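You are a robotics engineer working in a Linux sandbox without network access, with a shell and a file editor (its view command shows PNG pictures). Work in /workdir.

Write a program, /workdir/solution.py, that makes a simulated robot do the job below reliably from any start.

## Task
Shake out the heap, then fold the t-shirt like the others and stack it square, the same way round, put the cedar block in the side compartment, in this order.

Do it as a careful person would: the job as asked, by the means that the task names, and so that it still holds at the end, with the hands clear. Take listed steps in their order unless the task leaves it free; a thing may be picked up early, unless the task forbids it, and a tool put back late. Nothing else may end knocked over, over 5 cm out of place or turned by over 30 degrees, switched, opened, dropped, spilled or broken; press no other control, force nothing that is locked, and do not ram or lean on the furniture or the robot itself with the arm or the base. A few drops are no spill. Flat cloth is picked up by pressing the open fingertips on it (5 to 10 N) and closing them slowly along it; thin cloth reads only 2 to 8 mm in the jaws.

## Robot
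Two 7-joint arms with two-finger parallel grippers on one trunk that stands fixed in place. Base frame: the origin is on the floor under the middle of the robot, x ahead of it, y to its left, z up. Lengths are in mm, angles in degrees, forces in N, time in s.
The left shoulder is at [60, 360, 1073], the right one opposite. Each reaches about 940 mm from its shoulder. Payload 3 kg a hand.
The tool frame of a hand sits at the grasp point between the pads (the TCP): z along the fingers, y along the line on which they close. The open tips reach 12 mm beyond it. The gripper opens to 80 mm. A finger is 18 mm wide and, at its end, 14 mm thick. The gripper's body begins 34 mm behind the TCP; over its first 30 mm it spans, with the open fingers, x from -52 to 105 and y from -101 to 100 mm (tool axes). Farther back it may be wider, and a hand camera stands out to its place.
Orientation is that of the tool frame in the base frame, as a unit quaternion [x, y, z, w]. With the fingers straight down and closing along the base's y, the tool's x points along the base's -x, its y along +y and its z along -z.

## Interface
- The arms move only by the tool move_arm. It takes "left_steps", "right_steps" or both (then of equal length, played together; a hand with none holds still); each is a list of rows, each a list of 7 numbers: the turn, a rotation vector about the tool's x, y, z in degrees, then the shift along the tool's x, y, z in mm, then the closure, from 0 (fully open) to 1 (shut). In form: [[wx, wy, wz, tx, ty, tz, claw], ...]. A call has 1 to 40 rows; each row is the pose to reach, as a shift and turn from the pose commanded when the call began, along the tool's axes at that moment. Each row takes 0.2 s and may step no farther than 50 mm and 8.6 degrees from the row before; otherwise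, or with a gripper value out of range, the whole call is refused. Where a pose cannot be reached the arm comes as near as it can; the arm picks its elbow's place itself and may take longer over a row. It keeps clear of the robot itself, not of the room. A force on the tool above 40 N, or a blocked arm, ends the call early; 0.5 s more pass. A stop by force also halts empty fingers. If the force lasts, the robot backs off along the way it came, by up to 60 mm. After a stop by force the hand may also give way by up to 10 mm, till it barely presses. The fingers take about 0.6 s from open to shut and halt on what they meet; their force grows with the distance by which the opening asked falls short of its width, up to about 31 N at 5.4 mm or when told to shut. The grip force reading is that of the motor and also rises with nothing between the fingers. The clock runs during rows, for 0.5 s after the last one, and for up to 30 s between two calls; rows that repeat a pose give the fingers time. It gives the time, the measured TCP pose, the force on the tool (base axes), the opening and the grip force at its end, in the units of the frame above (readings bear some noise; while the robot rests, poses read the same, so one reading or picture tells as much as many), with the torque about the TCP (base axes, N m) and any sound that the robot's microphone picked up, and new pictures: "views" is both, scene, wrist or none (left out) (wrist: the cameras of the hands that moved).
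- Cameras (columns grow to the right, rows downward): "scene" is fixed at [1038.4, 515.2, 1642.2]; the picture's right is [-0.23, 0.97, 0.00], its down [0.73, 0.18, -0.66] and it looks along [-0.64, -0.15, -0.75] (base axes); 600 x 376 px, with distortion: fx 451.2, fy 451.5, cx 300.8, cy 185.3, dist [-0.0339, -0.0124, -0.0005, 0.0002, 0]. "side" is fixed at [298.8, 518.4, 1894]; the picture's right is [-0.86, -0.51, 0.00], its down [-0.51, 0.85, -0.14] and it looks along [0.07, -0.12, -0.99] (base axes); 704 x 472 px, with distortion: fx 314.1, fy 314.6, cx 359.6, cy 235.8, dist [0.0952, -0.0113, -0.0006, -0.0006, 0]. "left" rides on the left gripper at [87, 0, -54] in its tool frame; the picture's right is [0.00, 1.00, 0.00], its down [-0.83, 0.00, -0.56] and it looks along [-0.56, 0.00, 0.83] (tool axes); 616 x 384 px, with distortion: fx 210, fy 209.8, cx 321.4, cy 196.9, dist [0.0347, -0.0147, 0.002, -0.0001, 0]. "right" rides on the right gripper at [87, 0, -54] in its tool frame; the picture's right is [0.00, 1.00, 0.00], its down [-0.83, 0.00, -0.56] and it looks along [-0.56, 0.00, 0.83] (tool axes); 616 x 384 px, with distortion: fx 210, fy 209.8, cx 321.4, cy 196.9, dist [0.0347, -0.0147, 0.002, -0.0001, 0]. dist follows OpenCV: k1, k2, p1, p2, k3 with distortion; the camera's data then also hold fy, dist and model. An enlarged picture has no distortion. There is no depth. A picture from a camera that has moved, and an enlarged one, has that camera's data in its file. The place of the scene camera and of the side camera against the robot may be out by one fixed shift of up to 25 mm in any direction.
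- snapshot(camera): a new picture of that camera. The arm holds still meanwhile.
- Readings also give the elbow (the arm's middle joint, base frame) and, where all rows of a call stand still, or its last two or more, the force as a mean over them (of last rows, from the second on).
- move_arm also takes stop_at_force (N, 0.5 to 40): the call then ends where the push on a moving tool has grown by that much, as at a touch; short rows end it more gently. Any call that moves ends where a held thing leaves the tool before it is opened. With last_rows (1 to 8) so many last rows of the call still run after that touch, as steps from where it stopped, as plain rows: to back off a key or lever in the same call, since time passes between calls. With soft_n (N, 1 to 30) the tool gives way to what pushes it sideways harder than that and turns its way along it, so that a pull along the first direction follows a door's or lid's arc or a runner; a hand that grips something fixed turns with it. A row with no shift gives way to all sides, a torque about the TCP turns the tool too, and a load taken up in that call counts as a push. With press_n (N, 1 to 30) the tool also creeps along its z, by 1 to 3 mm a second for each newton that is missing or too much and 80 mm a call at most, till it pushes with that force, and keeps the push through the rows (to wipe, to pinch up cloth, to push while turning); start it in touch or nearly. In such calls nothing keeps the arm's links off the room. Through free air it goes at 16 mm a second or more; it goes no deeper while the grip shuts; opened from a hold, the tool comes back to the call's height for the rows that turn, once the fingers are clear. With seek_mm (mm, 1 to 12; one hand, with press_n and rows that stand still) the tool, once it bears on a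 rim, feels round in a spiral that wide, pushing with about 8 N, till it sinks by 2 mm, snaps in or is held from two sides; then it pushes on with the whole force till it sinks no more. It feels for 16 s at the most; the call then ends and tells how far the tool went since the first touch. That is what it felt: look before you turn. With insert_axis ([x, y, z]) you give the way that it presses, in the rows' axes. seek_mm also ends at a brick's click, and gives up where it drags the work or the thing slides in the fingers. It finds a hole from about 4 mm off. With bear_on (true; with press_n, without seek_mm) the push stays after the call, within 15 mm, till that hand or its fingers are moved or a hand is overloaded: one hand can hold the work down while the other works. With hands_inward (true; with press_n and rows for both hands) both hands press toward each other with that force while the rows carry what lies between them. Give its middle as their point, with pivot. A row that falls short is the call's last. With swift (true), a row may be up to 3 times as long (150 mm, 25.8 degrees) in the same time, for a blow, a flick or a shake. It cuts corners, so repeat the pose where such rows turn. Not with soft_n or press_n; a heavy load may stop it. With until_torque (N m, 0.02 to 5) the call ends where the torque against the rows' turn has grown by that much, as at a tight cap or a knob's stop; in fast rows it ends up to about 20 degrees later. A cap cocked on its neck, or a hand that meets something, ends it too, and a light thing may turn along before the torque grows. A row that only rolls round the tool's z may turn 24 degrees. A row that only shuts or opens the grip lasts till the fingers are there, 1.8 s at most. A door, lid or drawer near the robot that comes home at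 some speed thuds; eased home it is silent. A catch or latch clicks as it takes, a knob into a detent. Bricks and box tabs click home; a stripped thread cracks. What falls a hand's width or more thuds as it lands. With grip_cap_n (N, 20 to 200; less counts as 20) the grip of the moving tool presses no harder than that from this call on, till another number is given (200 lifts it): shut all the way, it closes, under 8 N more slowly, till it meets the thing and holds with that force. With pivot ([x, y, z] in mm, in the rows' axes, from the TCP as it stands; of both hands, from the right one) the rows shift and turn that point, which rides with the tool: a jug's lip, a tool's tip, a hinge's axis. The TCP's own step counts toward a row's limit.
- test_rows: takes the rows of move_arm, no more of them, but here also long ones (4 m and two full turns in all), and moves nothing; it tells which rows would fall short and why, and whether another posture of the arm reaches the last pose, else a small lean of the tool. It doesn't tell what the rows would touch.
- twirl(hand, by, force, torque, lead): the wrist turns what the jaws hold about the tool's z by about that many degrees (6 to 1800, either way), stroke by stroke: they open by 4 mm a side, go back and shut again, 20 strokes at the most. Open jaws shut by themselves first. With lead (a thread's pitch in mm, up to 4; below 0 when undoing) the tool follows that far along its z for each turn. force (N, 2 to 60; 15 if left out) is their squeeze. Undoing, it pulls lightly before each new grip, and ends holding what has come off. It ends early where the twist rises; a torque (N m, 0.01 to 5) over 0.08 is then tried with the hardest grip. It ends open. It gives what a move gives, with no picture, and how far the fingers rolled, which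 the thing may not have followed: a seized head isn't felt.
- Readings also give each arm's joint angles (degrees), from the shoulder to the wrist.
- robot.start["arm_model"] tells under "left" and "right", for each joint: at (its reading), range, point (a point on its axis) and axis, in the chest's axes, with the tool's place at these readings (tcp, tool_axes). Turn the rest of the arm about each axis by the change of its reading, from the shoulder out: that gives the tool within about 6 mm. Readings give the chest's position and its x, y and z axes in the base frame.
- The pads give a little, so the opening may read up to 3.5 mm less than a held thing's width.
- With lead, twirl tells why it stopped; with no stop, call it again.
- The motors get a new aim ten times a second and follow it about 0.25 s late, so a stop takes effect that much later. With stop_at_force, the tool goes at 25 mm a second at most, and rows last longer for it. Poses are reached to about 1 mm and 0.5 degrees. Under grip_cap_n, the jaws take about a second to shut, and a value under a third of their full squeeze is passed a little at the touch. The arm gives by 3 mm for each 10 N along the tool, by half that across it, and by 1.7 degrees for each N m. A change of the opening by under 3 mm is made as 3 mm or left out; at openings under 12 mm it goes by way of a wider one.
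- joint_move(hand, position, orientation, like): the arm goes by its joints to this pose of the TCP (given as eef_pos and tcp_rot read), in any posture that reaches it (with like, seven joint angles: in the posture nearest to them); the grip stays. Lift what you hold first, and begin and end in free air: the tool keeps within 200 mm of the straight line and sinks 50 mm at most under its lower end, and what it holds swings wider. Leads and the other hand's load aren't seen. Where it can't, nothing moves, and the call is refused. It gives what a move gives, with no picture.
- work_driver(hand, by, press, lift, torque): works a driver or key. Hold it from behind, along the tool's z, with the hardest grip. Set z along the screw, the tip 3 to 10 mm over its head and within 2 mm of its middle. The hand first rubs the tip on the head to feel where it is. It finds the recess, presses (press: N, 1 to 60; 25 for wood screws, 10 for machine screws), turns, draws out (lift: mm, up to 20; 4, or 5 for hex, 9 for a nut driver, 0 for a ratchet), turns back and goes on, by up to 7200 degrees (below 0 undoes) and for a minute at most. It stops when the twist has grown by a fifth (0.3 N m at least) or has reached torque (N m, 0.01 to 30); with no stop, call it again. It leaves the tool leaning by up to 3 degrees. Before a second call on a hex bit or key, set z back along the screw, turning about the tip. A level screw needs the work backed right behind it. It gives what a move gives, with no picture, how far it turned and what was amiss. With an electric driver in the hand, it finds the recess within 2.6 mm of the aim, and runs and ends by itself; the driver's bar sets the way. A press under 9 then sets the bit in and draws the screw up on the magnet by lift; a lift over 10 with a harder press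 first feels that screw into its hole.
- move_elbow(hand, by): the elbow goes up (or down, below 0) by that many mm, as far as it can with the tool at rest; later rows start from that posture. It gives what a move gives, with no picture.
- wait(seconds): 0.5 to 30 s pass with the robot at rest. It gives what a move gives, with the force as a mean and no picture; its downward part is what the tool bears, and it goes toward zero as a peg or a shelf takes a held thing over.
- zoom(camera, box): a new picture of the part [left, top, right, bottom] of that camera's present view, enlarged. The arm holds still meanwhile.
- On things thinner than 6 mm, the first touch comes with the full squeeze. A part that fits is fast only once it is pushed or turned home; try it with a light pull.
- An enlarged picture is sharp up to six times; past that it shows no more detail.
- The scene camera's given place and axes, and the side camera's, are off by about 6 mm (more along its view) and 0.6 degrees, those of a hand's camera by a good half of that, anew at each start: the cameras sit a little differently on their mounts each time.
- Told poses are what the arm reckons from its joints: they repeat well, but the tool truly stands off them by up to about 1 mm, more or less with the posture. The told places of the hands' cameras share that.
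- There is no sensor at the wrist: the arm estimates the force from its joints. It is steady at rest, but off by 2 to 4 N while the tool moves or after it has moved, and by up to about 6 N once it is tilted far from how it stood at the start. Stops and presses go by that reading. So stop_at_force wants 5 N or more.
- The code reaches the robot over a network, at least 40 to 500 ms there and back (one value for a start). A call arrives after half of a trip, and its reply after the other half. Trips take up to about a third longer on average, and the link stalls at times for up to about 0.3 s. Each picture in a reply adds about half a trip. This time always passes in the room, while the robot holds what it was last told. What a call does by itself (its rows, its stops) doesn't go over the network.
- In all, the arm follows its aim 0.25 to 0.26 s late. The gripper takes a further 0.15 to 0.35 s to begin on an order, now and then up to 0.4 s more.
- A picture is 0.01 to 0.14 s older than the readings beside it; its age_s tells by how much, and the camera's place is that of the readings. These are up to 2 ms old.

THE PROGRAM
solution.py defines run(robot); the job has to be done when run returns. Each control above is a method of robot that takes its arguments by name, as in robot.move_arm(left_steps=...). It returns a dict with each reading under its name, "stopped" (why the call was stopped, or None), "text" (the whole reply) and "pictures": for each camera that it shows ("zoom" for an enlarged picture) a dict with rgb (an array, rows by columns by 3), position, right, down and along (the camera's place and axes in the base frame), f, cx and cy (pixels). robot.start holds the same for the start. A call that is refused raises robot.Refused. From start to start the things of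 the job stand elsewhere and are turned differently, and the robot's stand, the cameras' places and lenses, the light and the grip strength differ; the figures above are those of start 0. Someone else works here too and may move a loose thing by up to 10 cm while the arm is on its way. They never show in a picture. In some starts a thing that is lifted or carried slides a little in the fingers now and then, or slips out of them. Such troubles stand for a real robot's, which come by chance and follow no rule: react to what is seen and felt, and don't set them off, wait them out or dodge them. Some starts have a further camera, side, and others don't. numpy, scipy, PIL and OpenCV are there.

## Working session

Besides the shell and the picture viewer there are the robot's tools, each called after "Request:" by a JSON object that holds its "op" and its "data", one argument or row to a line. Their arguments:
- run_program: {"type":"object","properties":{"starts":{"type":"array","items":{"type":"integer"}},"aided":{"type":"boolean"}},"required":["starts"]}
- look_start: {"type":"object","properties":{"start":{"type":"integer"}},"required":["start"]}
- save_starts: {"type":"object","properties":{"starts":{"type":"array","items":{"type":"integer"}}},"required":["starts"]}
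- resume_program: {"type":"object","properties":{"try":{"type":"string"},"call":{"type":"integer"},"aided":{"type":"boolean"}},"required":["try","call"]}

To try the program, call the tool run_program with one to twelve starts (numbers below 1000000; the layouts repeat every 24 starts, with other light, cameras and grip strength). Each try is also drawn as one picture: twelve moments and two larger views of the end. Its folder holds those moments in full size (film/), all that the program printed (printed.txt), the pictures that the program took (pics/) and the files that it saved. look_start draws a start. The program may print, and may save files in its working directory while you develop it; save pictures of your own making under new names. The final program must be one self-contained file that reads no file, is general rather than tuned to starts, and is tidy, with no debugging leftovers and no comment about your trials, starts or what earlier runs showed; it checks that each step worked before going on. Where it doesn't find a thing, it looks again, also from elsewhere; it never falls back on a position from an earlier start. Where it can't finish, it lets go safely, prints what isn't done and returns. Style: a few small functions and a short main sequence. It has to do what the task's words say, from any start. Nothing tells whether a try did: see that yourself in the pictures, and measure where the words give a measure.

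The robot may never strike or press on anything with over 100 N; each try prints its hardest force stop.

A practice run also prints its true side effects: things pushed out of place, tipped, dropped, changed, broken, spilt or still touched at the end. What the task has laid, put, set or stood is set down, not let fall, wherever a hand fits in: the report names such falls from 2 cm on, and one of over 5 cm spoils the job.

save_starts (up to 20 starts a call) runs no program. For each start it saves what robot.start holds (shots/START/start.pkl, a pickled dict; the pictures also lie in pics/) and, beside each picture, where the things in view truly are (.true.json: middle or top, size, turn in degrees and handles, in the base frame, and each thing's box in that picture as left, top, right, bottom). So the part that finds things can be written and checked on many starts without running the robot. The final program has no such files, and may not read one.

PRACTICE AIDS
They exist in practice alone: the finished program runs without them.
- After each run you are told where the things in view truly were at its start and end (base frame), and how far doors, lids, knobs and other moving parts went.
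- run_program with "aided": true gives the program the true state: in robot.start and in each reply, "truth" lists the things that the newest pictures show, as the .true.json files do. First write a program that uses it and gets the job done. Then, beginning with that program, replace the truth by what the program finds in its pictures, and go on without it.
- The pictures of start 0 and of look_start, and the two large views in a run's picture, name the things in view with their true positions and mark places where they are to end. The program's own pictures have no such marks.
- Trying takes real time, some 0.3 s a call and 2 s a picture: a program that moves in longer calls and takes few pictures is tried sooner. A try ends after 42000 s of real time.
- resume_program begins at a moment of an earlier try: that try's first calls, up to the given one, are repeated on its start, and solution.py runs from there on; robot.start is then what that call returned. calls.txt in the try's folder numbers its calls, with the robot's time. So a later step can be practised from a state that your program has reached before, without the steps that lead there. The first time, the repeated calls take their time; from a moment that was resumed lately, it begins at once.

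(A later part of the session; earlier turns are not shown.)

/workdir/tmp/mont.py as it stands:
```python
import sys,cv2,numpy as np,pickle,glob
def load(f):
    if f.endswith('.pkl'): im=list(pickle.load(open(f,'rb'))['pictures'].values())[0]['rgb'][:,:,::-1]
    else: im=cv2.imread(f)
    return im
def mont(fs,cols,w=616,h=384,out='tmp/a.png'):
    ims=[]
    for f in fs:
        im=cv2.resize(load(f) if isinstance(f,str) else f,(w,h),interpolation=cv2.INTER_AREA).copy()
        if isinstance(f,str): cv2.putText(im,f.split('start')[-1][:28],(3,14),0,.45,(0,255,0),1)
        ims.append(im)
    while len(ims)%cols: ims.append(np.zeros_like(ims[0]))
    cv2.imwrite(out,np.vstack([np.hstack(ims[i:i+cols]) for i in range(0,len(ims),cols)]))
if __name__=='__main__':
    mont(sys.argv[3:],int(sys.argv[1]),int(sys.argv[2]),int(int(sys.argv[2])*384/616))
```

```bash
cd /workdir && cat dev/job.py | tail -n +421
```

```text
    """Look where the tray stands. Returns the picture."""
    picture = bench.look(bench.tray, 250, TRAY_HEIGHT, nearest_hand(bench.home))
    bench.tray = find_tray(picture, bench.tray, bench.tray[2] + np.arange(-45, 46, 3))
    return picture


def tray_is_at(bench, site, slack=15):
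    return norm(bench.tray[:2] - site[:2]) < slack and abs(wrap(bench.tray[2] - site[2])) < slack / 3


def push_tray(bench, goal):
    """Take the tray by the outer wall of its side compartment and slide it toward a site."""
    arms, hand, tray = bench.arms, nearest_hand(bench.home), bench.tray
    turn = wrap(goal[2] - tray[2])
    walls = [above(place(site, TRAY_WALL), 21) for site in (tray, goal)]
    start = gripping(hand, walls[0], tray[2], azimuth(hand, walls[0]) - 45 * SIDE[hand] - turn / 2, twist=0)
    end = gripping(hand, walls[1], goal[2], start[3] + turn, twist=0)
    for q, site in ((start, tray), (end, goal)):
        q[4:6] -= 12 * way(site[2])
    arms.go(hand, shifted(start, (0, 0, 110)))
    arms.move({hand: [shifted(start, (0, 0, 25))]})
    if not arms.move({hand: [start]}, stop_at_force=10):
        arms.grip([hand], SHUT)
    if arms.holds(hand):
        with suppress(Failure):
            arms.move({hand: [shifted(end, claw=SHUT)]}, step=25)
        bench.tray = goal + (arms[hand] - end)[[0, 1, 3]]
    arms.let_go([hand])


def slide_tray(bench, goal):
    """Bring the tray to a site. Returns the picture that shows it there."""
    for tries_left in (3, 2, 1, 0):
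        picture = locate_tray(bench)
        if tray_is_at(bench, goal):
            return picture
        if tries_left:
            push_tray(bench, goal)
    raise Failure("the tray does not go where it is pushed")


def fetch_pile(bench, fold):
    """Slide the tray to where both hands reach the pile from the strip. Returns the pile's site."""
    locate_tray(bench)
    if not tray_is_at(bench, bench.home, 30):
        bench.home = bench.tray
    picture = slide_tray(bench, best_sites(lambda tray: tray_margins(bench, tray, fold))[0])
    return find_pile(picture, bench.tray)


# ---------------------------------------------------------------- the shirt

def take_corner(bench):
    """Take a hem corner with the right hand: the lowest tip, when the shirt hangs by its middle or by a shoulder."""
    arms, hanger, bench.hanger, sleeve = bench.arms, bench.hanger, None, -70
    if arms.holds("left"):
        corner = put_down(bench, "left")
    elif hanger is None:
        corner, sleeve = put_down(bench, *grab_heap(bench)), 60
    else:
        take_edge(bench, hand_for(hanger), hanger, lane=8)
        corner = put_down(bench, hand_for(hanger))
    take_edge(bench, "right", corner)
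    bench.twist = arms["right"][3] - heading(bench.shirt - arms["right"][:2]) + sleeve


def stretch_diagonal(bench, site):
    """With a hem corner in the right hand, take the far sleeve with the left one and pull the shirt taut over a site.

    The shirt is turned so that its sleeve trails. If it comes out a little short, the sleeve lay tucked under, and it
    is trailed the other way about. If that does not help, the left hand keeps the shirt for the next try.
    """
    arms, middle, across = bench.arms, place(site, 100), site[2] + 90
    for turn, shortest in ((0, SLEEVE_SPAN), (180, DIAGONAL)):
        lane = trail(bench, "right", "left", 475, [(60, 460), (330, 210)], bench.twist + turn)
        take_edge(bench, "left", site_at(lane, 50, turn=180))
        length = hang_out(arms, middle, across, 430, SLEEVE_SPAN, 510)
        if length > DIAGONAL:
            return
        carry(arms, [(middle, 520)], across, 300)
        if length <= shortest:
            arms.grip(["right"], OPEN)
            raise Failure("the hands did not get opposite corners")
        arms.grip(["left"], OPEN)


def lay_flat(bench):
    """Shake the shirt out and lay it flat: from a hem corner by way of the far sleeve to the near shoulder."""
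    arms = bench.arms
    if not arms.holds("right"):
        take_corner(bench)
    bench.hanger = None
    site = plan_spread(bench, 1, 480, 200, grid((10, 120), (-110, 90)) + grid((120, 210), (-230, 220)),
                       {"left": (40, 20)})
    stretch_diagonal(bench, site)
    lay_down(arms, site, 325, 125)
    arms.let_go(["left"])
    take_edge(bench, "left", site_at(site, 80, 20, 180), lane=8, from_neck=100)
    site = plan_spread(bench, -1, 385, 323, grid((25, 325), (-205, 200)) + grid((-15, 25), (-190, -50)),
                       {"left": (260, -190), "right": (265, 165)})
    hang_out(arms, place(site, 160), site[2] - 90, 470, 365, 430)
    lay_down(arms, site, 345, 22)
    arms.let_go(HANDS)
    bench.shirt = place(site, 170)


def inspect_flat(bench):
    """Check that the shirt lies flat, front up. Returns the ends of the line along which its near side is to fold."""
    picture = bench.look(bench.shirt, 300, 6, "left")
    cloth = Cloth(picture, above(bench.shirt, 6), 400)
    fit, site = find_flat_shirt(picture, above(bench.shirt, 6))
    note("flat", round(fit, 2), site)
    bench.hanger = site_at(site, 165, -145)
    if fit < 0.77:
        raise Failure("the shirt does not lie flat")
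    neck = cloth.neck(place(site, 205))
    neck[2] = site[2] + wrap(neck[2] - site[2]) / 2
    front_up = front_band(bench.arms.photo("left", above(place(neck, -30), 6), 110), neck) > 0.027
    bench.hanger = site_at(neck, -40, -145 if front_up else 145)
    if not front_up or abs(wrap(site[2] - 80)) > 52:
        raise Failure("the shirt lies the wrong way round")
    ahead, aside = spots_of(site, cloth.outline)
    far_corner = cloth.outline[np.argmax(-aside - 1.3 * ahead)]
    seam, hem = cloth.outline[spots_of(neck, cloth.outline)[1] > 0], cloth.outline[(ahead < -150) & (aside > 0)]
    if not len(hem) or norm(far_corner - place(site, -200, -145)) > 50:
        raise Failure("the hem does not lie flat")
    top = seam[np.argmin(abs(norm(seam - neck[:2]) - 9 - STRIP_WIDTH / 2))]
    too_near_the_edge = np.maximum(42 - bench.depth(hem), 0)
    bottom = hem[np.argmin(abs(norm(hem - far_corner) - 139 - STRIP_WIDTH / 2) + 3 * too_near_the_edge)]
    note("neck", neck, far_corner, round(norm(bottom - far_corner)), spot_of(site, bottom), bench.depth(bottom[None]))
    return {"left": cloth.inside(top, 32), "right": cloth.inside(bottom, 32) + 30 * way(site[2])}


def fold_sides(bench, ends, strip):
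    """Lift the flat shirt along a line beside the collar, and lay it down with both sides folded under."""
    arms, along = bench.arms, heading(ends["left"] - ends["right"])
    turn = wrap(strip[2] - along)
    poses = {h: gripping(h, above(ends[h], 24), along + 90, azimuth(h, ends[h]) - 45 * SIDE[h] - turn / 2)
             for h in HANDS}
    pinch(arms, {**poses, "right": shifted(poses["right"], claw=BROAD)}, thickness=2.85)
    bench.hanger = None
    length = hang_out(arms, place(strip, 16), strip[2], 440, 368, 405)
    stops = [(315 - 1.5 * STRIP_WIDTH, 345)] * 3
    stops += [(-20 - STRIP_WIDTH / 2, STRIP_WIDTH + 10), (STRIP_WIDTH / 2 - 5, 20)]
    carry(arms, [(place(strip, 16, aside), height) for aside, height in stops], strip[2], length - 15, step=30)
    arms.let_go(HANDS)
    bench.shirt, bench.hanger = strip[:2], site_at(strip, 186, -55, -45)


def inspect_strip(bench, strip):
    """Check that the strip is even, with the collar in its middle. Returns the site of its last fold."""
    cloth = Cloth(bench.look(place(strip, 25), 250, 12), above(strip, 12), 330)
    site = oblong(cloth.points[spots_of(strip, cloth.points)[0] > -45], strip[2])
    neck = cloth.neck(place(site, spots_of(site, cloth.points)[0].max()))
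    fold = site_at(np.array([*neck[:2], site[2]]), -FOLD_LINE)
    fold = site_at(fold, 0, cloth.edges(fold, [0]).mean())
    fold[2] += wrap(heading(neck[:2] - fold[:2]) - site[2]) / 2
    note("strip", fold, "neck", spot_of(fold, neck), round(wrap(neck[2] - fold[2])), np.round(cloth.edges(fold, range(-150, 200, 50)).T).astype(int).tolist())
    edges, collar = cloth.edges(fold, range(0, 151, 50)), spot_of(fold, neck)[1]
    if abs(abs(edges) - STRIP_WIDTH / 2).max() > 18 or np.ptp(edges, axis=1).max() > 188 or abs(collar) > 18:
        raise Failure("the sides are not folded evenly")
    return fold


def fold_onto_pile(bench, fold, pile):
    """Lift the strip by its middle, all layers together, and lay it on the pile with the hem half underneath."""
    arms, top = bench.arms, PILE_HEIGHT + FOLD_LINE
    fold, across = site_at(fold, 0, turn=LIFT_SKEW), pile[2] + 90 + LIFT_SKEW
    poses = {h: gripping(h, above(place(fold, 0, SIDE[h] * LIFT_GAP / 2), 30), fold[2], fold[2] - 90 * SIDE[h],
                         twist=10, tilts=range(LIFT_TILT, 24, 3)) for h in HANDS}
    pinch(arms, {h: shifted(q, claw=WIDE) for h, q in poses.items()}, thickness=4, elbow_out=30)
    bench.hanger = None
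    here, now, gap = held_line(arms)
    first, last = (place(pile, ahead, -4) for ahead in LAYING)
    carry(arms, [(here, 100)], now, gap + 3, tilt=LIFT_TILT, step=25)
    carry(arms, [(here, top + 30)], now, gap + 3, tilt=LIFT_TILT, step=30)
    carry(arms, [(first, top + 25)] * 3, across, gap + 3, tilt=LIFT_TILT, step=30)
    carry(arms, [(first, top + 5)] * 2 + [(last, PILE_HEIGHT + 30)], across, gap + 3, TRAY_HEIGHT, LIFT_TILT, step=25)
    arms.let_go(HANDS)
    bench.shirt = pile[:2]


def inspect_stack(bench, pile):
    """Check the folded shirt's size and edges against the pile's, and that its collar shows in the middle."""
    level = PILE_HEIGHT + 14
    cloth = Cloth(bench.look(pile, 190, level), above(pile, level), 260)
    low, high = np.percentile(spots_of(pile, cloth.points), (0, 100), 1)
    misfit = np.abs([high - low - FOLDED_SIZE, high - FOLDED_SIZE / 2, low + FOLDED_SIZE / 2]).max()
    bulge = abs(np.median(cloth.edges(pile, range(-90, 91, 15)), 0) - (low[1], high[1])).max()
    note("stack", low, high, high - low, "misfit", round(misfit), "bulge", round(bulge), np.round(cloth.edges(pile, range(-90, 91, 45)).T).astype(int).tolist())
    collar = spot_of(pile, cloth.neck(place(pile, FOLDED_SIZE[0] / 2)))[1]
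    note("collar", round(collar))
    if misfit > 24 or bulge > 18 or abs(collar) > 22:
        raise Failure("the folded shirt does not sit square on the pile")


def tidy_up(bench, keep_hold=False):
    """Free the hands and put the tray back. One hand may keep its hold on the shirt for the next try."""
    arms, tray_out = bench.arms, not tray_is_at(bench, bench.home)
    holder = next((h for h in reversed(HANDS) if arms.holds(h) and arms[h][2] > TABLE + 90), None)
    for hand in HANDS:
        if hand != holder and arms.claw[hand] != OPEN:
            arms.let_go([hand])
    if holder and (tray_out or not keep_hold):
        put_down(bench, holder)
    if tray_out:
        stacked = bench.level(bench.shirt) > PILE_HEIGHT
        slide_tray(bench, bench.home)
        if stacked:
            bench.shirt, bench.hanger = bench.pile(bench.tray)[:2], site_at(bench.pile(bench.tray), 70, -55, -45)


def stack_shirt(bench):
    """Shake out, fold and stack the shirt, and begin again from how it lies whenever a check fails."""
    strip = plan_strip(bench)
    for tries_left in reversed(range(14)):
        try:
            tidy_up(bench, keep_hold=True)
            lay_flat(bench)
            fold_sides(bench, inspect_flat(bench), strip)
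            fold = inspect_strip(bench, strip)
            pile = fetch_pile(bench, fold)
            fold_onto_pile(bench, fold, pile)
            return inspect_stack(bench, pile)
        except Failure as failure:
            note("AGAIN", failure, traceback.format_exc().splitlines()[-6:-1:2])
            if not tries_left or bench.arms.reply["time"] > PATIENCE_S:
                raise
            print(f"Beginning the shirt again: {failure}.")


# ---------------------------------------------------------------- the block

def locate_block(bench, hand, height, yaw=None):
    """The block's site from one look at where it was."""
    near = above(bench.block, BLOCK[2])
    bench.arms.go(hand, viewing(hand, near, height, yaw))
    plan = Plan(bench.arms.photo(hand, near, 0.5 * height), near, 0.6 * height, 1.5)
    score, site = find_block(plan, bench.depth(plan.xy) > 0, range(0, 180, 3))
    note("block", round(score, 2), site)
    if score < 0.3:
        raise Failure("the block is not where it was")
    return site


def block_poses(hand, block, goal, floor):
    """Poses that take the block by its ends and set it down, leaning alike: away from the right of the goal site."""
    for tilt in (-18, 18):
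        with suppress(Failure):
            yaw = goal[2] + 90 * np.sign(tilt)
            end = gripping(hand, above(goal, floor + 17), goal[2], yaw, 0, [tilt])
            start = gripping(hand, above(block, 19), block[2], end[3], 0, [tilt])
            if abs(wrap(end[3] - yaw)) < 1:
                return shifted(start, claw=OPEN), shifted(end, claw=SHUT)
    raise Failure("the block is out of reach")


def move_block(bench, hand, goal, floor):
    """Carry the block to a site. Two looks from opposite sides cancel the camera's error."""
    arms = bench.arms
    yaw = block_poses(hand, bench.block, goal, floor)[0][3]
    opposite = min(yaw - 180, yaw + 180, key=lambda y: abs(feasible_yaw(hand, bench.block, y) - y))
    first, second = (locate_block(bench, hand, 210, y) for y in (opposite, yaw))
    if norm(first[:2] - second[:2]) > 20:
        raise Failure("the block has moved")
    bench.block = second + np.array([*(first - second)[:2], wrap(first[2] - second[2], 180)]) / 2
    start, end = block_poses(hand, bench.block, goal, floor)
    arms.move({hand: [shifted(start, (0, 0, 70)), shifted(start, (0, 0, 20))]})
    if arms.move({hand: [start]}, stop_at_force=7):
        raise Failure("a finger came down on the block")
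    arms.grip([hand], SHUT)
    if abs(arms.opening(hand) - BLOCK[0]) > 5:
        raise Failure("the block is not between the fingers")
    arms.move({hand: [shifted(start, (0, 0, 42), SHUT), shifted(end, (0, 0, 44 - floor)), shifted(end, (0, 0, 28))]})
    arms.move({hand: [end]}, stop_at_force=6)
    if arms[hand][2] > end[2] + 9:
        raise Failure("the block met something on its way down")


def block_route(bench):
    """The hand, goal and floor height for the block's next move: into the compartment, or else nearer to it."""
    ends = [site_at(bench.tray, COMPARTMENT + 3, aside, 90) for aside in (-60, 60)]
    goal = min(ends, key=lambda site: norm(site[:2]))
    for hand in sorted(HANDS, key=lambda h: radius(h, goal)):
        with suppress(Failure):
            block_poses(hand, bench.block, goal, TRAY_FLOOR)
            return hand, goal, TRAY_FLOOR
    goal = best_sites(lambda site: [bench.room(site[..., :2]) - 60, bench.depth(site[..., :2]) - 50,
                                    *(reach(h, site[..., :2], 760) for h in HANDS)])[0]
    hand = nearest_hand(bench.block)
    return hand, np.array([*goal[:2], azimuth(hand, goal) + 90]), 0


def stow_block(bench):
    """Move the block until a look shows it in the side compartment."""
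    arms, play = bench.arms, 10
    for _ in range(14):
        hand, goal, floor = block_route(bench)
        bench.withdraw(OTHER[hand])
        before = bench.block
        try:
            bench.block = locate_block(bench, hand, 320)
        except Failure:
            bench.look_round()
            bench.block = bench.likeliest_block()
            continue
        if (abs(spot_of(bench.tray, bench.block) - (COMPARTMENT, 0)) < (play, 115)).all():
            return
        if norm(bench.block[:2] - before[:2]) < 30:
            try:
                move_block(bench, hand, goal, floor)
                play = 18
            except Failure as failure:
                print(f"Beginning the block again: {failure}.")
                play = 10
            if arms.claw[hand] == SHUT:
                bench.block = np.array([*arms[hand][:2], arms[hand][3] + 90])
            arms.grip([hand], OPEN)
    raise Failure("it would not go in")


# ---------------------------------------------------------------- the job

def clear_hands(bench):
    bench.arms.grip(HANDS, OPEN)
    for hand in HANDS:
        bench.withdraw(hand)


def run(robot):
    try:
        bench = study_table(Arms(robot))
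    except Exception as failure:
        print(f"Nothing is done: {failure}.")
        return
    for step, undone in ((stack_shirt, "The t-shirt is not folded and stacked neatly"),
                         (tidy_up, "The tray is not back in its place"),
                         (stow_block, "The cedar block is not in the side compartment"),
                         (clear_hands, "The hands are not clear")):
        try:
            step(bench)
        except Exception as failure:
            note("END", traceback.format_exc()[-500:])
            print(f"{undone}: {failure}.")
```

```bash
cd /workdir && ls && ls tries 2>/dev/null | head -50; ls tmp | head -80; cat tmp/lib.py; cat tmp/zv.py
```

```text
build.sh
dev
final.py
pics
runs
shots
solution.py
start0
tmp
a.png
a1.png
a_flat.png
a_stack.png
a_strip.png
ar.py
b.png
b_023_192.pkl
b_023_193.pkl
b_023_194.pkl
b_023_195.pkl
b_023_204.pkl
b_023_207.pkl
before_wrap.py
bn.py
c1.py
cap.py
ch.py
ch2.py
cl.py
crop.py
ed.py
ed19.py
ed20.py
ed24.py
ed24b.py
eq.py
fake.py
fin.py
fk2.py
fk49.py
fp.py
h2.py
h3.py
h4.py
h5.py
h6.py
h7.py
hc.py
hg.py
hp.py
hs.py
k1.py
lib.py
ln.py
lt.py
mont.py
nk.py
nk2.py
nk3.py
np.py
o1.py
p1.py
pl.py
pm.py
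pn.py
pp.py
ps.py
q1.py
q2.py
q3.py
q4.py
s1.py
s2.py
s3.py
s4.py
s5.py
sc.py
sc2.py
scene0.png
scene1.png
sh.pkl
sh.py
sh2.py
side0.png
side1.png
sol_w25t.py
st.py
tb.py
th.pkl
import sys,re,glob,pickle,os; sys.path[:0]=['/workdir','/workdir/tmp']; os.chdir('/workdir')
exec(open('dev/core.py').read()); exec(open('dev/see.py').read())
np.set_printoptions(precision=1, suppress=True, linewidth=200)
def note(*a): pass
from mont import mont
def shots(run,key,back,starts=None):
    for d in sorted(glob.glob(f'runs/{run}_start*')):
        n=int(d.split('start')[1])
        if starts and n not in starts: continue
        z=[]
        for l in open(d+'/log.txt'):
            m=re.match(r'  #(\d+) (zoom|snapshot)',l)
            if m: z.append(int(m[1]))
            if l.startswith(key):
                r=pickle.load(open(glob.glob(f'{d}/{z[-back]:03d}_*.pkl')[0],'rb'))
                t=next((t for t in r.get('truth') or [] if t['name']=='yellow t-shirt'),None)
                yield f'{n}/{z[-back]}',list(r['pictures'].values())[0],t,l
class View:
    def __init__(s,pic,c,half,w,name=''):
        s.p=Plan(pic,c,half,2*half/w); s.im=np.ascontiguousarray(np.uint8(s.p.rgb[...,::-1]*s.p.seen[...,None])[::-1,::-1].swapaxes(0,1)[...].swapaxes(0,1).swapaxes(0,1)); s.w=s.im.shape[0]
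        cv2.putText(s.im,name,(3,14),0,.5,(0,255,0),1)
    def px(s,q): a=(np.array(q)[...,:2]-s.p.xy[0,0])/s.p.cell; return np.int32(np.round(s.w-1-a[...,::-1]))
    def dot(s,q,col=(255,0,0),r=4): cv2.circle(s.im,s.px(q),r,col,1)
    def line(s,q,col=(255,0,0),closed=False): cv2.polylines(s.im,[s.px(q)],closed,col,1)
    def text(s,t,y=30): cv2.putText(s.im,t,(3,y),0,.45,(255,255,255),1)
    def truth(s,t):
        for q in t['own_corners']+[t['neck']]: s.dot(q,(255,255,255),3)
from lib import *
import json
def load(f):
    p=json.load(open(f.replace('.png','.json'))); p={k:(np.array(v) if isinstance(v,list) else v) for k,v in p.items()}
    p['rgb']=np.ascontiguousarray(cv2.imread(f)[:,:,::-1]); return p
def zooms(run,n):
    d=f'runs/{run}_start{n}'; fs=sorted(glob.glob(d+'/pics/*_zoom.png'))
    calls=[l.split() for l in open(d+'/calls.txt') if 'zoom' in l]
    return [(f,int(c[0]),float(c[1])) for f,c in zip(fs,calls)]
def target(p,h=6):
    hh,w=p['rgb'].shape[:2]; r=p['along']+p['right']*(w/2-p['cx'])/p['f']+p['down']*(hh/2-p['cy'])/p.get('fy',p['f'])
    return p['position']+r*(TABLE+h-p['position'][2])/r[2]
if __name__=='__main__':
    run,n,cols,W=sys.argv[1],sys.argv[2],int(sys.argv[3]),int(sys.argv[4]); ims=[]
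    Z=zooms(run,n); sel=eval(sys.argv[5]) if len(sys.argv)>5 else range(len(Z))
    for i in sel:
        f,c,t=Z[i]; p=load(f); cen=target(p); v=View(p,cen,330,W,f'{i} #{c} t{t:.0f}'); v.text(str(np.int32(cen[:2])))
        for x in range(0,1100,100):
            for y in range(-800,1200,100): v.dot(np.array([x,y]),(255,255,255),0)
        ims.append(cv2.resize(v.im,(W,W)))
    while len(ims)%cols: ims.append(ims[0]*0)
    cv2.imwrite('tmp/a.png',np.vstack([np.hstack(ims[i:i+cols]) for i in range(0,len(ims),cols)]))
```

```bash
cd /workdir && cat dev/core.py
```

```text
"""Shake out a t-shirt, fold it, stack it on the pile and put the cedar block away.

Lengths are in mm and angles in degrees, in the base frame; heights count from the table top.
A hand's pose is the vector [x, y, z, yaw, lean_x, lean_y, claw]: yaw is the heading in which its
camera looks, and the lean is the level direction in which its fingers point, times their angle
from straight down. A site is [x, y, heading]; a spot is (ahead, leftward) from a site.
"""
from contextlib import suppress
from itertools import product

import cv2
import numpy as np
from scipy import ndimage
from scipy.spatial.transform import Rotation

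TABLE = 780.0
TRAY_HEIGHT, TRAY_FLOOR, TRAY_WALL, COMPARTMENT = 22, 5, 146, 113
PILE_HEIGHT, FOLDED_SIZE = 46, np.array([229, 189])
BLOCK = (70, 34, 22)
SLEEVE_SPAN, DIAGONAL = 450, 485
STRIP_WIDTH, FOLD_LINE, LAYING = 160, 214, (116, -79)
LIFT_GAP, LIFT_TILT, LIFT_SKEW = 116, 14, -2
STRIP_AREA, TRAY_AREA = ((-190, 214), (-88, 88)), ((-150, 155), (-150, 150))
PATIENCE_S = 850

HANDS = ("left", "right")
SIDE = {"left": 1, "right": -1}
OTHER = {"left": "right", "right": "left"}
SHOULDER = {h: np.array([60.0, 360.0 * SIDE[h], 1073.0]) for h in HANDS}
MIN_SPAN, MAX_SPAN = 240.0, 706.0
ELBOW_OUT = np.array([-1, 0.2, 1, 0, -1, 0.25, 0.7])
CAMERA = np.array([87, 0, -54])
HAND_CORNERS = np.array([[x, y, z] for x, w, z in ((-32, 101, -34), (32, 101, -34), (105, 30, -38), (-52, 25, -34))
                         for y in (-w, w)], float)
OPEN, WIDE, BROAD, PINCH, LOOSE, SHUT = 0.0, 0.15, 0.27, 0.5, 0.7, 1.0


class Failure(Exception):
    """A step did not work."""


# ---------------------------------------------------------------- geometry

def norm(v):
    return np.linalg.norm(v, axis=-1)


def unit(v):
    return np.asarray(v, float) / np.maximum(norm(v), 1e-9)[..., None]


def way(angle):
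    return np.stack([np.cos(np.radians(angle)), np.sin(np.radians(angle))], -1)


def heading(v):
    return np.degrees(np.arctan2(v[1], v[0]))


def wrap(angle, period=360):
    return (angle + period / 2) % period - period / 2


def above(xy, height):
    return np.array([xy[0], xy[1], TABLE + height])


def places(site, spots):
    """Where a list of spots lies, for one site or for many."""
    spots, angle = np.asarray(spots, float), site[..., 2:]
    return site[..., None, :2] + spots[:, :1] * way(angle) + spots[:, 1:] * way(angle + 90)


def place(site, ahead, aside=0):
    return places(site, [(ahead, aside)])[..., 0, :]


def site_at(site, ahead, aside=0, turn=0):
    return np.concatenate([place(site, ahead, aside), site[..., 2:] + turn], -1)


def spots_of(site, points):
    """(ahead, leftward) of a list of points, from one site or from many."""
    offset = points - site[..., None, :2]
    return [(offset * way(site[..., 2:] + turn)).sum(-1) for turn in (0, 90)]


def spot_of(site, point):
    return np.ravel(spots_of(site, point[None, :2]))


def grid(ahead, aside):
    aheads, asides = (np.linspace(*ends, int(np.ptp(ends) / 30) + 2) for ends in (ahead, aside))
    return [(a, b) for a in aheads for b in asides]


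def outside(site, ahead, aside, points):
    """How far points lie outside a rectangle of spots."""
    a, b = spots_of(site, points)
    return np.max([min(ahead) - a, a - max(ahead), min(aside) - b, b - max(aside)], 0)


# ---------------------------------------------------------------- poses

def pose(point, yaw, lean=(0, 0), claw=OPEN):
    return np.array([*point, yaw, *lean, claw], float)


def shifted(q, by=(0, 0, 0), claw=None):
    return pose(q[:3] + by, q[3], q[4:6], q[6] if claw is None else claw)


def rotation(q):
    lean = cv2.Rodrigues(np.radians([q[5], -q[4], 0.0]))[0]
    (c, s) = way(q[3])
    return lean @ np.array([[-c, -s, 0], [-s, c, 0], [0, 0, -1]])


def radius(hand, point):
    return norm(np.asarray(point)[..., :2] - SHOULDER[hand][:2])


def azimuth(hand, point):
    return heading(point[:2] - SHOULDER[hand][:2])


def span(hand, q):
    """Distance from the shoulder to the wrist's middle."""
    fingers = rotation(q)[:, 2]
    flange = q[:3] - 207 * fingers - SHOULDER[hand]
    along = flange @ fingers
    return np.hypot(along, norm(flange - along * fingers) - 88)


def feasible_yaw(hand, point, yaw):
    """The nearest yaw that the last joint allows."""
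    out = azimuth(hand, point)
    return out + SIDE[hand] * np.clip(SIDE[hand] * (yaw - out), -180, 90)


def posture(hand, q):
    """Joint angles that reach about this pose with the elbow straight up."""
    fingers = rotation(q)[:, 2]
    flange = q[:3] - 207 * fingers - SHOULDER[hand]
    tilt = q[4:6] @ unit(flange[:2])
    wrist = np.array([norm(flange[:2]), flange[2]]) - 88 * way(tilt)
    far = np.clip(norm(wrist), 200, 718)
    upper = 75.4 - heading(wrist) - np.degrees(np.arccos((far ** 2 - 47624) / (653.2 * far)))
    elbow = 206.8 - np.degrees(np.arccos((260960 - far ** 2) / 256577))
    return [-SIDE[hand] * heading(flange), upper, 0, elbow, 0, 180 - upper - elbow + tilt,
            SIDE[hand] * (q[3] - azimuth(hand, q))]


def reaching(hand, point, yaw, floor=0, lean=(0, 0)):
    """The holding pose at a point, drawn in if it is too far off.

    It leans outward as far as it must to reach, and to keep the wrist on the arm's own side and off the other shoulder.
    """
    bearing, least = azimuth(hand, point), np.clip((40 - SIDE[hand] * point[1]) / 10, 3, 21)
    out = way(bearing - SIDE[hand] * np.clip(3 * (-SIDE[hand] * bearing - 71), 0, 18))
    for pull in range(0, 400, 5):
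        for angle in np.arange(least, 45 + (point[2] - TABLE) / 6, 3):
            q = pose(point - [*(out * pull), 0], feasible_yaw(hand, point, yaw), lean + out * angle, SHUT)
            q[2] = max(q[2], TABLE + floor + 8 - (HAND_CORNERS @ rotation(q)[2]).min())
            if span(hand, q) < MAX_SPAN:
                return q
    raise Failure("a place is out of reach")


def gripping(hand, point, closing, yaw_wish, twist=90, tilts=range(-36, 25, 3)):
    """The pose whose fingertips come down level at a point and close along a heading, give or take a twist."""
    options = []
    for off in range(-twist, twist + 1, 10):
        for yaw in wrap(closing + 90, 180) + off + np.arange(-360, 361, 180):
            for tilt in tilts if abs(feasible_yaw(hand, point, yaw) - yaw) < 10 else ():
                q = pose(point, yaw, way(yaw) * tilt, PINCH)
                strain = max(span(hand, q) - MAX_SPAN, MIN_SPAN - span(hand, q), 0)
                if strain < 12:
                    options.append((2 * abs(off) + abs(tilt) + 0.4 * abs(wrap(yaw - yaw_wish)) + 5 * strain, q))
    if not options:
        raise Failure("a place to grip is out of reach")
    return min(options, key=lambda option: option[0])[1]


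def viewing(hand, target, height, yaw=None):
    """The pose whose camera looks at a point from as nearly overhead as the arm reaches."""
    out = way(azimuth(hand, target))
    yaw = azimuth(hand, target) if yaw is None else feasible_yaw(hand, target, yaw)
    for back in range(int(min(radius(hand, target) - 400, 0)), 900, 15):
        q = pose((0, 0, 0), yaw, out * np.degrees(np.arctan2(back, height)) - 21 * way(yaw))
        q[:3] = target + [*(-out * back), height] - rotation(q) @ CAMERA
        if span(hand, q) < MAX_SPAN - 15:
            return q
    raise Failure("a place is too far off to look at")


# ---------------------------------------------------------------- motion

def rows_between(start, stop, step):
    """Rows from one pose of each hand to another; they are short where a hand comes down near the table."""
    change, shares = stop - start, np.linspace(0, 1, 100)
    size = np.maximum(norm(change[:, :3]), 5.7 * (abs(change[:, 3]) + norm(change[:, 4:6])) * min(step / 30, 1)).max()
    low = np.maximum(TABLE + 75 - start[:, 2] - shares[:, None] * change[:, 2], 0).max(1)
    count = shares * size / step + (np.maximum.accumulate(low) - low[0]) / 25
    rows = start + np.interp(np.linspace(0, count[-1], int(count[-1]) + 2)[1:], count, shares)[:, None, None] * change
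    rows[:, :, 6] = stop[:, 6]
    return list(rows)


class Arms:
    """The robot, moved through lists of poses."""

    def __init__(self, robot):
        self.robot, self.reply = robot, robot.start
        self.claw = dict.fromkeys(HANDS, OPEN)
        self.lens = {h: self.photo(h) for h in HANDS}

    def call(self, control, **arguments):
        try:
            return getattr(self.robot, control)(**arguments)
        except self.robot.Refused as refusal:
            raise Failure(refusal) from None

    def __getitem__(self, hand):
        """The hand's measured pose."""
        point = np.array(self.reply[hand + "_eef_pos"], float)
        axes = Rotation.from_quat(self.reply[hand + "_tcp_rot"]).as_matrix()
        lean = unit(axes[:2, 2]) * np.degrees(np.arctan2(norm(axes[:2, 2]), -axes[2, 2]))
        upright = rotation(pose(point, 0, lean)).T @ axes
        guess = azimuth(hand, point) + SIDE[hand] * self.reply[hand + "_joint angles"][6]
        return pose(point, guess + wrap(-heading(upright[:, 0]) - guess), lean, self.claw[hand])

    def opening(self, hand):
        return self.reply[hand + "_opening"]

    def holds(self, hand, least=0.35):
        return self.claw[hand] == SHUT and self.opening(hand) > least

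    def grip(self, hands, claw):
        """Open or shut the fingers and move nothing else."""
        self.reply = self.call("move_arm", **{h + "_steps": [[0, 0, 0, 0, 0, 0, claw]] for h in hands})
        self.claw.update(dict.fromkeys(hands, claw))

    def play(self, paths, **options):
        """Run equally long lists of up to 40 poses, one a row. Returns why they were stopped, if so."""
        steps = {}
        for hand, path in paths.items():
            now = self[hand]
            axes = rotation(now)
            steps[hand + "_steps"] = [[*Rotation.from_matrix(axes.T @ rotation(q)).as_rotvec(degrees=True).tolist(),
                                       *((q[:3] - now[:3]) @ axes).tolist(), float(q[6])] for q in path]
        self.reply = self.call("move_arm", **steps, **options)
        self.claw.update({hand: path[-1][6] for hand, path in paths.items()})
        return self.reply["stopped"]

    def swing(self, hand, q, elbow_out):
        """Go to a pose by the joints, the elbow swung outward by an angle. Returns whether the hand got there."""
        with suppress(Failure):
            self.reply = self.call("joint_move", hand=hand, position=q[:3].tolist(),
                                   orientation=Rotation.from_matrix(rotation(q)).as_quat().tolist(),
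                                   like=(posture(hand, q) + elbow_out * ELBOW_OUT).tolist())
            return norm(self[hand][:3] - q[:3]) < 10
        return False

    def move(self, goals, step=45.0, **options):
        """Take each hand through its list of poses, all in step. Returns True if a touch ended the move."""
        hands = list(goals)
        stops = np.stack([goals[h] for h in hands], 1)
        if step > 48:
            options["swift"] = True
        parted = False
        for _ in range(6):
            rows, legs = [np.array([self[h] for h in hands])], []
            for leg, stop in enumerate(stops):
                rows += rows_between(rows[-1], stop, step)
                legs += [leg] * (len(rows) - 1 - len(legs))
            turned = np.maximum.accumulate(abs(np.array(rows[1:41]) - rows[0])[:, :, 3].max(1))
            rows = np.array(rows[1:41])[turned < 170]
            stopped = self.play(dict(zip(hands, rows.swapaxes(0, 1))), **options)
            if "other arm" in self.reply["text"] and not parted:
                parted = True
                for hand in (h for h in HANDS if self[h][2] > TABLE + 100):
                    self.swing(hand, self[hand], 35)
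            elif stopped:
                if "stop_at_force" in options:
                    return True
                raise Failure(stopped)
            miss = norm(np.concatenate([rows, stops[-1:]])[:, :, :4] - [self[h][:4] for h in hands]).max(1)
            if miss[-1] < 10 and len(legs) == len(rows):
                return False
            stops = stops[legs[np.argmin(miss[:-1])]:]
        if miss[-1] > 25:
            raise Failure("an arm could not get where it was to go")
        return False

    def go(self, hand, q, elbow_out=0):
        """Take an empty hand to a pose in free air, by the joints if it has to turn far or to shift its elbow."""
        if self[hand][2] < TABLE + 100:
            off_the_other_shoulder = 60 * (radius(OTHER[hand], self[hand]) < 300)
            self.move({hand: [shifted(self[hand], (off_the_other_shoulder, 0, 100))]})
        joints = self.reply[hand + "_joint angles"]
        by_joints = elbow_out or abs(q[3] - self[hand][3]) > 70 or abs(joints[2] * np.sin(np.radians(joints[1]))) > 12
        if not (by_joints and self.swing(hand, q, elbow_out) and self.claw[hand] == q[6]):
            self.move({hand: [q]}, step=90)

    def let_go(self, hands):
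        """Open the fingers a little, and fully once they are clear."""
        self.grip(hands, LOOSE)
        clear = {h: shifted(self[h], (0, 0, 15) - 45 * rotation(self[h])[:, 2]) for h in hands}
        with suppress(Failure):
            self.move({h: [q, shifted(q, (0, 0, 70), OPEN)] for h, q in clear.items()})

    def photo(self, hand, centre=None, size=0):
        """A picture from a hand's camera, enlarged round a circle if one is given."""
        if centre is None:
            return self.call("snapshot", camera=hand)["pictures"][hand]
        q = self[hand]
        axes = rotation(q)
        camera = dict(self.lens[hand], position=q[:3] + axes @ CAMERA,
                      right=axes[:, 1], down=axes @ [-0.83, 0, -0.56], along=axes @ [-0.56, 0, 0.83])
        pixels = project(camera, [centre + [*(way(a) * size), 0] for a in range(0, 360, 30)])
        frame = np.array(camera["rgb"].shape[1::-1])
        half = frame * np.clip((np.ptp(pixels, axis=0) / frame).max(), 0.17, 1) / 2
        middle = np.clip((pixels.min(0) + pixels.max(0)) / 2, half, frame - half)
        box = np.round([*(middle - half), *(middle + half)]).astype(int).tolist()
        return self.call("zoom", camera=hand, box=box)["pictures"]["zoom"]
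```

```bash
cd /workdir && cat dev/see.py
```

```text
# ---------------------------------------------------------------- seeing

def project(picture, points):
    """Pixel places of points in a picture; far outside it for those behind the camera."""
    ray = np.asarray(points, float) - picture["position"]
    depth = np.maximum(ray @ picture["along"], 1e-3)
    x, y = ray @ picture["right"] / depth, ray @ picture["down"] / depth
    k1, k2, p1, p2 = picture.get("dist", (0, 0, 0, 0))[:4]
    r = np.minimum(x * x + y * y, 3.2)
    gain = 1 + k1 * r + k2 * r * r
    x, y = x * gain + 2 * p1 * x * y + p2 * (r + 2 * x * x), y * gain + p1 * (r + 2 * y * y) + 2 * p2 * x * y
    return np.stack([picture["cx"] + picture["f"] * x, picture["cy"] + picture.get("fy", picture["f"]) * y], -1)


class Plan:
    """A picture seen square from above, on a level plane: columns run along x, rows along y."""

    def __init__(self, picture, centre, half_size, cell=2.0):
        counts = np.int32(np.ones(2) * half_size / cell)
        self.cell = cell
        self.xy = centre[:2] + cell * np.stack(np.meshgrid(*(np.arange(-n, n + 1) for n in counts)), -1)
        pixels = project(picture, np.dstack([self.xy, np.full(self.xy.shape[:2], centre[2])])).astype(np.float32)
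        self.seen = ((pixels > 1) & (pixels < np.array(picture["rgb"].shape[1::-1]) - 2)).all(-1)
        self.rgb = np.float32(cv2.remap(picture["rgb"], pixels, None, cv2.INTER_LINEAR,
                                        borderMode=cv2.BORDER_REPLICATE))
        red, green, blue = np.moveaxis(cv2.GaussianBlur(self.rgb, (0, 0), 0.8) + 6, -1, 0)
        self.tint = np.log(green * green / (red * blue))
        self.yellow = self.seen & (self.tint > 0.28) & (red >= green) & (red > 40)
        self.red = self.seen & (self.tint < -0.25) & (red > 1.45 * green)
        self.wood = (self.seen & (abs(self.tint - 0.04) < 0.22) & (red > 55) & (green > 1.02 * blue)
                     & (red > 1.08 * green) & (red < 2 * green))

    def shade(self, scale):
        """Brightness against the surroundings within so many mm."""
        log = np.log(self.rgb.mean(-1) + 6)
        return np.clip(log - cv2.GaussianBlur(log, (0, 0), scale / self.cell), -0.2, 0.2) * self.seen

    def edges(self):
        """How sharply the colour changes, as a share of itself in a mm."""
        log = cv2.GaussianBlur(np.log(self.rgb + 12), (0, 0), 0.7)
        return np.hypot(*np.gradient(log, axis=(0, 1))).max(-1) / self.cell

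    def value(self, image, points):
        cells = (points - self.xy[0, 0]) / self.cell
        return ndimage.map_coordinates(image, [cells[..., 1], cells[..., 0]], order=1, mode="nearest")

    def mean(self, image, pattern, reach, angle):
        """The mean of an image round each cell, weighed by pattern(ahead, leftward), which reaches so many mm."""
        cells = int(reach / self.cell)
        offsets = np.stack(np.meshgrid(*[np.arange(-cells, cells + 1) * self.cell] * 2), -1)
        weights = np.float32(pattern(offsets @ way(angle), offsets @ way(angle + 90)))
        return cv2.filter2D(np.float32(image), -1, weights / np.abs(weights).sum(), borderType=cv2.BORDER_CONSTANT)

    def match(self, score, angles, allowed):
        """The highest of the images score(angle) on the allowed cells, and its site."""
        best = (-np.inf, np.zeros(3))
        for angle in angles:
            scores = np.where(allowed, score(angle), -np.inf)
            at = np.unravel_index(np.argmax(scores), scores.shape)
            if scores[at] > best[0]:
                best = (scores[at], np.array([*self.xy[at], angle]))
        return best


def largest(mask, trim=1):
    """The largest patch of a mask, without specks."""
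    labels, _ = ndimage.label(ndimage.binary_opening(mask, iterations=trim))
    return labels == 1 + np.argmax(np.bincount(labels.ravel(), minlength=2)[1:])


def convex_hull(mask):
    if not mask.any():
        raise Failure("the table is not to be seen")
    return cv2.fillConvexPoly(np.zeros(mask.shape, np.uint8), cv2.convexHull(cv2.findNonZero(np.uint8(mask))), 1) > 0


def bare_wood(plan):
    """Where a picture shows bare table top: smooth wood that is brighter and warmer than the floor."""
    red, wood = plan.rgb[..., 0], plan.wood & (plan.edges() < 0.017)
    if wood.any():
        wood = ndimage.binary_opening(wood & (red > 0.6 * np.percentile(red[wood], 80)), iterations=2)
    labels, _ = ndimage.label(wood)
    size = np.bincount(labels.ravel())
    warmth = np.bincount(labels.ravel(), (wood * (red - plan.rgb[..., 2])).ravel()) / size
    return wood & (warmth > 0.62 * warmth[size > 2000].max())[labels]


def distance_inside(mask, cell):
    return (ndimage.distance_transform_edt(mask) - ndimage.distance_transform_edt(~mask)) * cell


def oblong(points, angle):
    """The site of the smallest rectangle round points, along the side that is nearest to a heading."""
    middle, _, turn = cv2.minAreaRect(np.float32(points))
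    return np.array([*middle, angle + wrap(turn - angle, 90)])


def stripe(distance, width):
    """Weights for a stripe against its two sides."""
    return (1 - (distance / width) ** 2) * np.exp(-(distance / width) ** 2 / 2)


def collar_pattern(ahead, aside):
    """The darker, ribbed band of the front neckline, about the middle of the neck."""
    slope = 104 * aside / 56 ** 2
    return -stripe((ahead + 50 - 52 * (aside / 56) ** 2) / np.hypot(1, slope), 7) * (ahead < -14)


def shirt_pattern(ahead, aside):
    """The body of a flat shirt, collar ahead, against its surroundings; the sleeves may lie anyhow."""
    top = 205 - 0.27 * abs(abs(aside) - 57)
    out = np.max([abs(aside) - 150, -200 - ahead, ahead - top], 0)
    sleeve = (abs(aside) > 150) & (ahead > 35) & (ahead < top)
    return np.where(out < 0, 1, np.where(sleeve, 0.1, -1.5 * (out < 45)))


def tray_pattern(ahead, aside):
    """The tray's bright rim and the wall of its side compartment, which lies ahead."""
    return (stripe(np.maximum(abs(ahead), abs(aside)) - TRAY_WALL, 4)
            + stripe(ahead - 2 * COMPARTMENT + TRAY_WALL, 4) * (abs(aside) < 135))


class Cloth:
    """The shirt as a picture shows it round a place."""

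    def __init__(self, picture, centre, size):
        self.plan = plan = Plan(picture, centre, size, 1.5)
        self.mask = ndimage.binary_fill_holes(largest(plan.yellow, 3))
        if self.mask.sum() < 5500:
            raise Failure("the shirt is not where it was")
        edge = max(cv2.findContours(np.uint8(self.mask), cv2.RETR_EXTERNAL, cv2.CHAIN_APPROX_NONE)[0], key=len)[:, 0]
        self.points, self.outline = plan.xy[self.mask], plan.xy[edge[:, 1], edge[:, 0]]

    def inside(self, point, size=28):
        """A place for the fingers just inside a point of the outline."""
        return self.points[norm(self.points - point) < size].mean(0)

    def neck(self, near):
        """The site between the two peaks of the collar, heading out of the notch that they flank."""
        hull, notches = np.sort(cv2.convexHull(np.float32(self.outline), returnPoints=False).ravel()), []
        for first, last in zip(hull, np.roll(hull, -1)):
            bay = np.roll(self.outline, -first, 0)[:(last - first) % len(self.outline) + 1]
            site = np.array([*(bay[0] + bay[-1]) / 2, heading(bay[-1] - bay[0]) + 90])
            depth, distance = -spots_of(site, bay)[0].min(), norm(site[:2] - near)
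            if 65 < norm(bay[-1] - bay[0]) < 140 and depth > 6 and distance < 75:
                notches.append((depth - distance / 5, site))
        if not notches:
            raise Failure("the collar does not show")
        return max(notches, key=lambda notch: notch[0])[1]

    def edges(self, site, stations):
        """How far to the right and left the shirt reaches at some distances ahead of a site."""
        ahead, aside = spots_of(site, self.points)
        bands = [aside[abs(ahead - station) < 8] for station in stations]
        return np.array([np.percentile(band, (1, 99)) if len(band) else (0, 0) for band in bands])


def front_band(picture, neck):
    """How plainly the deep, dark neckline of a shirt's front shows behind the neck."""
    plan = Plan(picture, above(neck, 6), 120, 1.5)
    log = np.log(plan.rgb.mean(-1) + 6)
    dark = cv2.GaussianBlur(log, (0, 0), 2.7) - cv2.GaussianBlur(log, (0, 0), 0.8)
    arc = way(np.arange(-60, 61, 3))
    scores = [max(np.median(plan.value(dark, places(neck, arc * (-depth, width) + (0, shift))))
               for width in (40, 45, 50, 55) for shift in (-6, 0, 6)) for depth in range(42, 74, 2)]
    note("band", np.int32(1000 * np.array(scores)))
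    return max(scores)


def find_collar(picture, near, angles, colour="yellow"):
    """How plainly a front neckline shows near a point, and its site."""
    plan = Plan(picture, near, 130, 1.5)
    cloth = ndimage.binary_closing(getattr(plan, colour), iterations=3)
    image = plan.shade(15) * ndimage.binary_erosion(cloth, iterations=4)
    return plan.match(lambda a: plan.mean(image, collar_pattern, 80, a), angles, norm(plan.xy - near[:2]) < 40)


def find_flat_shirt(picture, near):
    """How well a flat shirt fits what lies round a point, from -1 to 1, and its site."""
    plan = Plan(picture, near, 420, 5)
    image, allowed = np.where(largest(plan.yellow), 1, -1), norm(plan.xy - near[:2]) < 120
    return plan.match(lambda a: plan.mean(image, shirt_pattern, 320, a), range(0, 360, 3), allowed)


def find_tray(picture, near, angles):
    """The tray's site, heading for its side compartment. The camera may sit a little off along its view."""
    shifts = (-12, 0, 12)
    for _ in range(2):
        fits = []
        for shift in shifts:
            plan = Plan(dict(picture, position=picture["position"] + shift * np.array(picture["along"])),
                        above(near, TRAY_HEIGHT), 340)
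            image, allowed = plan.shade(12), norm(plan.xy - near[:2]) < 150
            fits.append((*plan.match(lambda a: plan.mean(image, tray_pattern, 230, a), angles, allowed), shift))
        score, site, shift = max(fits, key=lambda fit: fit[0])
        shifts, angles = shift + np.array([-4, 0, 4]), site[2] + np.arange(-2, 2.1, 0.5)
    note("tray", round(score, 3), site, shift)
    if score < 0.06:
        raise Failure("the tray is not where it was")
    return site


def find_pile(picture, tray):
    """The site of the pile's top shirt, heading for its collar."""
    plan = Plan(picture, above(tray, PILE_HEIGHT - 6), 240, 1.5)
    points = plan.xy[largest(plan.red, 3)]
    if len(points) < 9000:
        raise Failure("the pile is not on the tray")
    ends = [oblong(points, tray[2] + turn) for turn in (90, -90)]
    return max(ends, key=lambda end: find_collar(picture, above(place(end, 92), PILE_HEIGHT - 6), [end[2]], "red")[0])


def find_block(plan, allowed, angles):
    """How much like the block the likest thing is, and its site: a reddish, wooden oblong with an edge all round."""
    edge, redness = np.minimum(plan.edges() * 25, 1), np.clip(-plan.tint, -0.2, 0.15)

    def out(a, b):
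        return np.maximum(abs(a) - BLOCK[0] / 2, abs(b) - BLOCK[1] / 2)

    def side(x, y):
        return lambda a, b: np.exp(-(out(a, b) / 2.5) ** 2) * (np.hypot((a - x) / 30, (b - y) / 14) < 1)

    def score(angle):
        def mean(image, zone):
            return plan.mean(image, zone, 55, angle)
        sides = [mean(edge, side(x, y)) for x, y in ((45, 0), (-45, 0), (0, 17), (0, -17))]
        redder = mean(redness, lambda a, b: out(a, b) < -3) - mean(redness, lambda a, b: abs(out(a, b) - 9) < 5)
        uneven = mean(edge + ~plan.wood, lambda a, b: out(a, b) < -6)
        return (np.min(sides, 0) + np.mean(sides, 0)) / 2 - 2 * uneven + 3 * redder
    return plan.match(score, angles, allowed & (ndimage.distance_transform_edt(plan.wood) * plan.cell > 9))
```

```bash
cd /workdir && ls runs | sed 's/_start.*//' | uniq -c | tail -14; for d in runs/026_start*; do echo "== $d"; cat $d/printed.txt | cut -c1-150; done; ls runs/024_start* -d; grep -v '^  #' runs/024_start$(ls -d runs/024_start* | head -1 | sed 's/.*start//')/log.txt | cut -c1-170 | head -60
```

```text
      1 013
     12 014
      1 015
     12 016
      1 017
     12 018
     12 019
      1 020
      1 021
      1 022
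     12 023
     12 024
      1 025
     12 026
== runs/026_start240
== runs/026_start241
== runs/026_start242
== runs/026_start243
== runs/026_start244
Beginning the shirt again: the folded shirt does not sit square on the pile.
Beginning the shirt again: the hands did not get opposite corners.
Beginning the shirt again: the hands did not get opposite corners.
Beginning the shirt again: the shirt slipped from the fingers.
Beginning the shirt again: the hands did not get opposite corners.
Beginning the shirt again: the hands did not get opposite corners.
The t-shirt is not folded and stacked neatly: the shirt does not lie flat.
== runs/026_start245
== runs/026_start246
Beginning the shirt again: the folded shirt does not sit square on the pile.
Beginning the shirt again: the shirt does not lie flat.
== runs/026_start247
== runs/026_start248
Beginning the shirt again: the shirt does not lie flat.
Beginning the shirt again: the shirt does not lie flat.
Beginning the shirt again: the shirt does not lie flat.
Beginning the shirt again: the shirt does not lie flat.
Beginning the shirt again: the sides are not folded evenly.
The t-shirt is not folded and stacked neatly: the shirt does not lie flat.
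== runs/026_start249
== runs/026_start250
== runs/026_start251
runs/024_start216
runs/024_start217
runs/024_start218
runs/024_start219
runs/024_start220
runs/024_start221
runs/024_start224
runs/024_start227
runs/024_start228
runs/024_start230
runs/024_start231
runs/024_start239
tray 0.117 [ 80.8 880.4 321. ]
blocks (0.5, ([516. , 285.5,  40. ])) (0.25, ([624.5, 117.5,  50. ])) (0.17, ([901. , 782.5,  50. ])) (0.37, ([509., 282.,  40.])) (0.08, ([274.5, 852.5,  50. ])) (0.25, 
bench [ 80.8 880.4 321. ] [ 52.8 893.5 411.3] [778.9 128.9] [516.  285.5  40. ]
site [662.9 154.8  28.2 374.1 492.  -99.6] [  4 -10  23  57 279 223  26 108 143  16 153 248 204 202 135  28  35  22  17  40]
site [624.7 210.8 -44.9] [204   6  -4   3  39  -3 286]
run-up 0 0 0
tip right [730.4 117.3] 32 [0.]
site [377.7 643.  -12. ] [162  37  71  41 155  86 216]
site [720.6 161.8 -64.3] [ 58  66  86  66  55  73 470 195]
run-up 0 100 10
tip left [813.7 135.6] 32 [0.]
taut 325 450
site [720.6 161.8 -64.3] [ 58  66  86  66  55  73 470 195]
run-up 0 100 10
tip left [751.  108.5] 32 [0.]
taut 320 431
taut 320 438
AGAIN the hands did not get opposite corners ['  File "solution.py", line 1075, in lay_flat', '    ~~~~~~~~~~~~~~~~^^^^^^^^^^^^^', '    raise Failure("the hands did not g
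PRINT Beginning the shirt again: the hands did not get opposite corners.
site [624.7 210.8 -44.9] [204   6  -4   3  39  -3 286]
run-up 0 0 0
tip right [679.  165.9] 32 [0.]
site [377.7 643.  -12. ] [162  37  71  41 155  86 216]
site [720.6 161.8 -64.3] [ 58  66  86  66  55  73 470 195]
run-up 0 100 10
tip left [707.5 164.8] 32 [0.]
taut 380 508
tip left [508.8 623.8] 32 [0.]
site [615.6 562.1 176.3] [103 -12  54   0  26 132 260 -14 -10]
taut 274 366
flat 0.74 [401.  623.2 198. ]
AGAIN the shirt does not lie flat ['                      ~~~~~~~~~~~~^^^^^^^', '    ends = _inspect_flat(bench)', '    raise Failure("the shirt does not lie flat")']
PRINT Beginning the shirt again: the shirt does not lie flat.
tip left [232.3 695.4] 32 [0.]
site [624.7 210.8 -44.9] [204   6  -4   3  39  -3 286]
run-up 0 0 0
tip right [672.8 156.3] 32 [0.]
site [377.7 643.  -12. ] [162  37  71  41 155  86 216]
site [720.6 161.8 -64.3] [ 58  66  86  66  55  73 470 195]
run-up 0 100 10
tip left [775.1 144.8] 32 [0.]
taut 340 504
tip left [467.6 619.9] 32 [0.]
site [615.6 562.1 176.3] [103 -12  54   0  26 132 260 -14 -10]
taut 276 389
flat 0.8 [421.  553.2 195. ]
AGAIN the collar does not show ['    ends = _inspect_flat(bench)', '    neck = cloth.neck(place(site, 205))', '    raise Failure("the collar does not show")']
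PRINT Beginning the shirt again: the collar does not show.
tip left [287.2 662.1] 32 [0.]
site [624.7 210.8 -44.9] [204   6  -4   3  39  -3 286]
run-up 0 0 0
HALT
```

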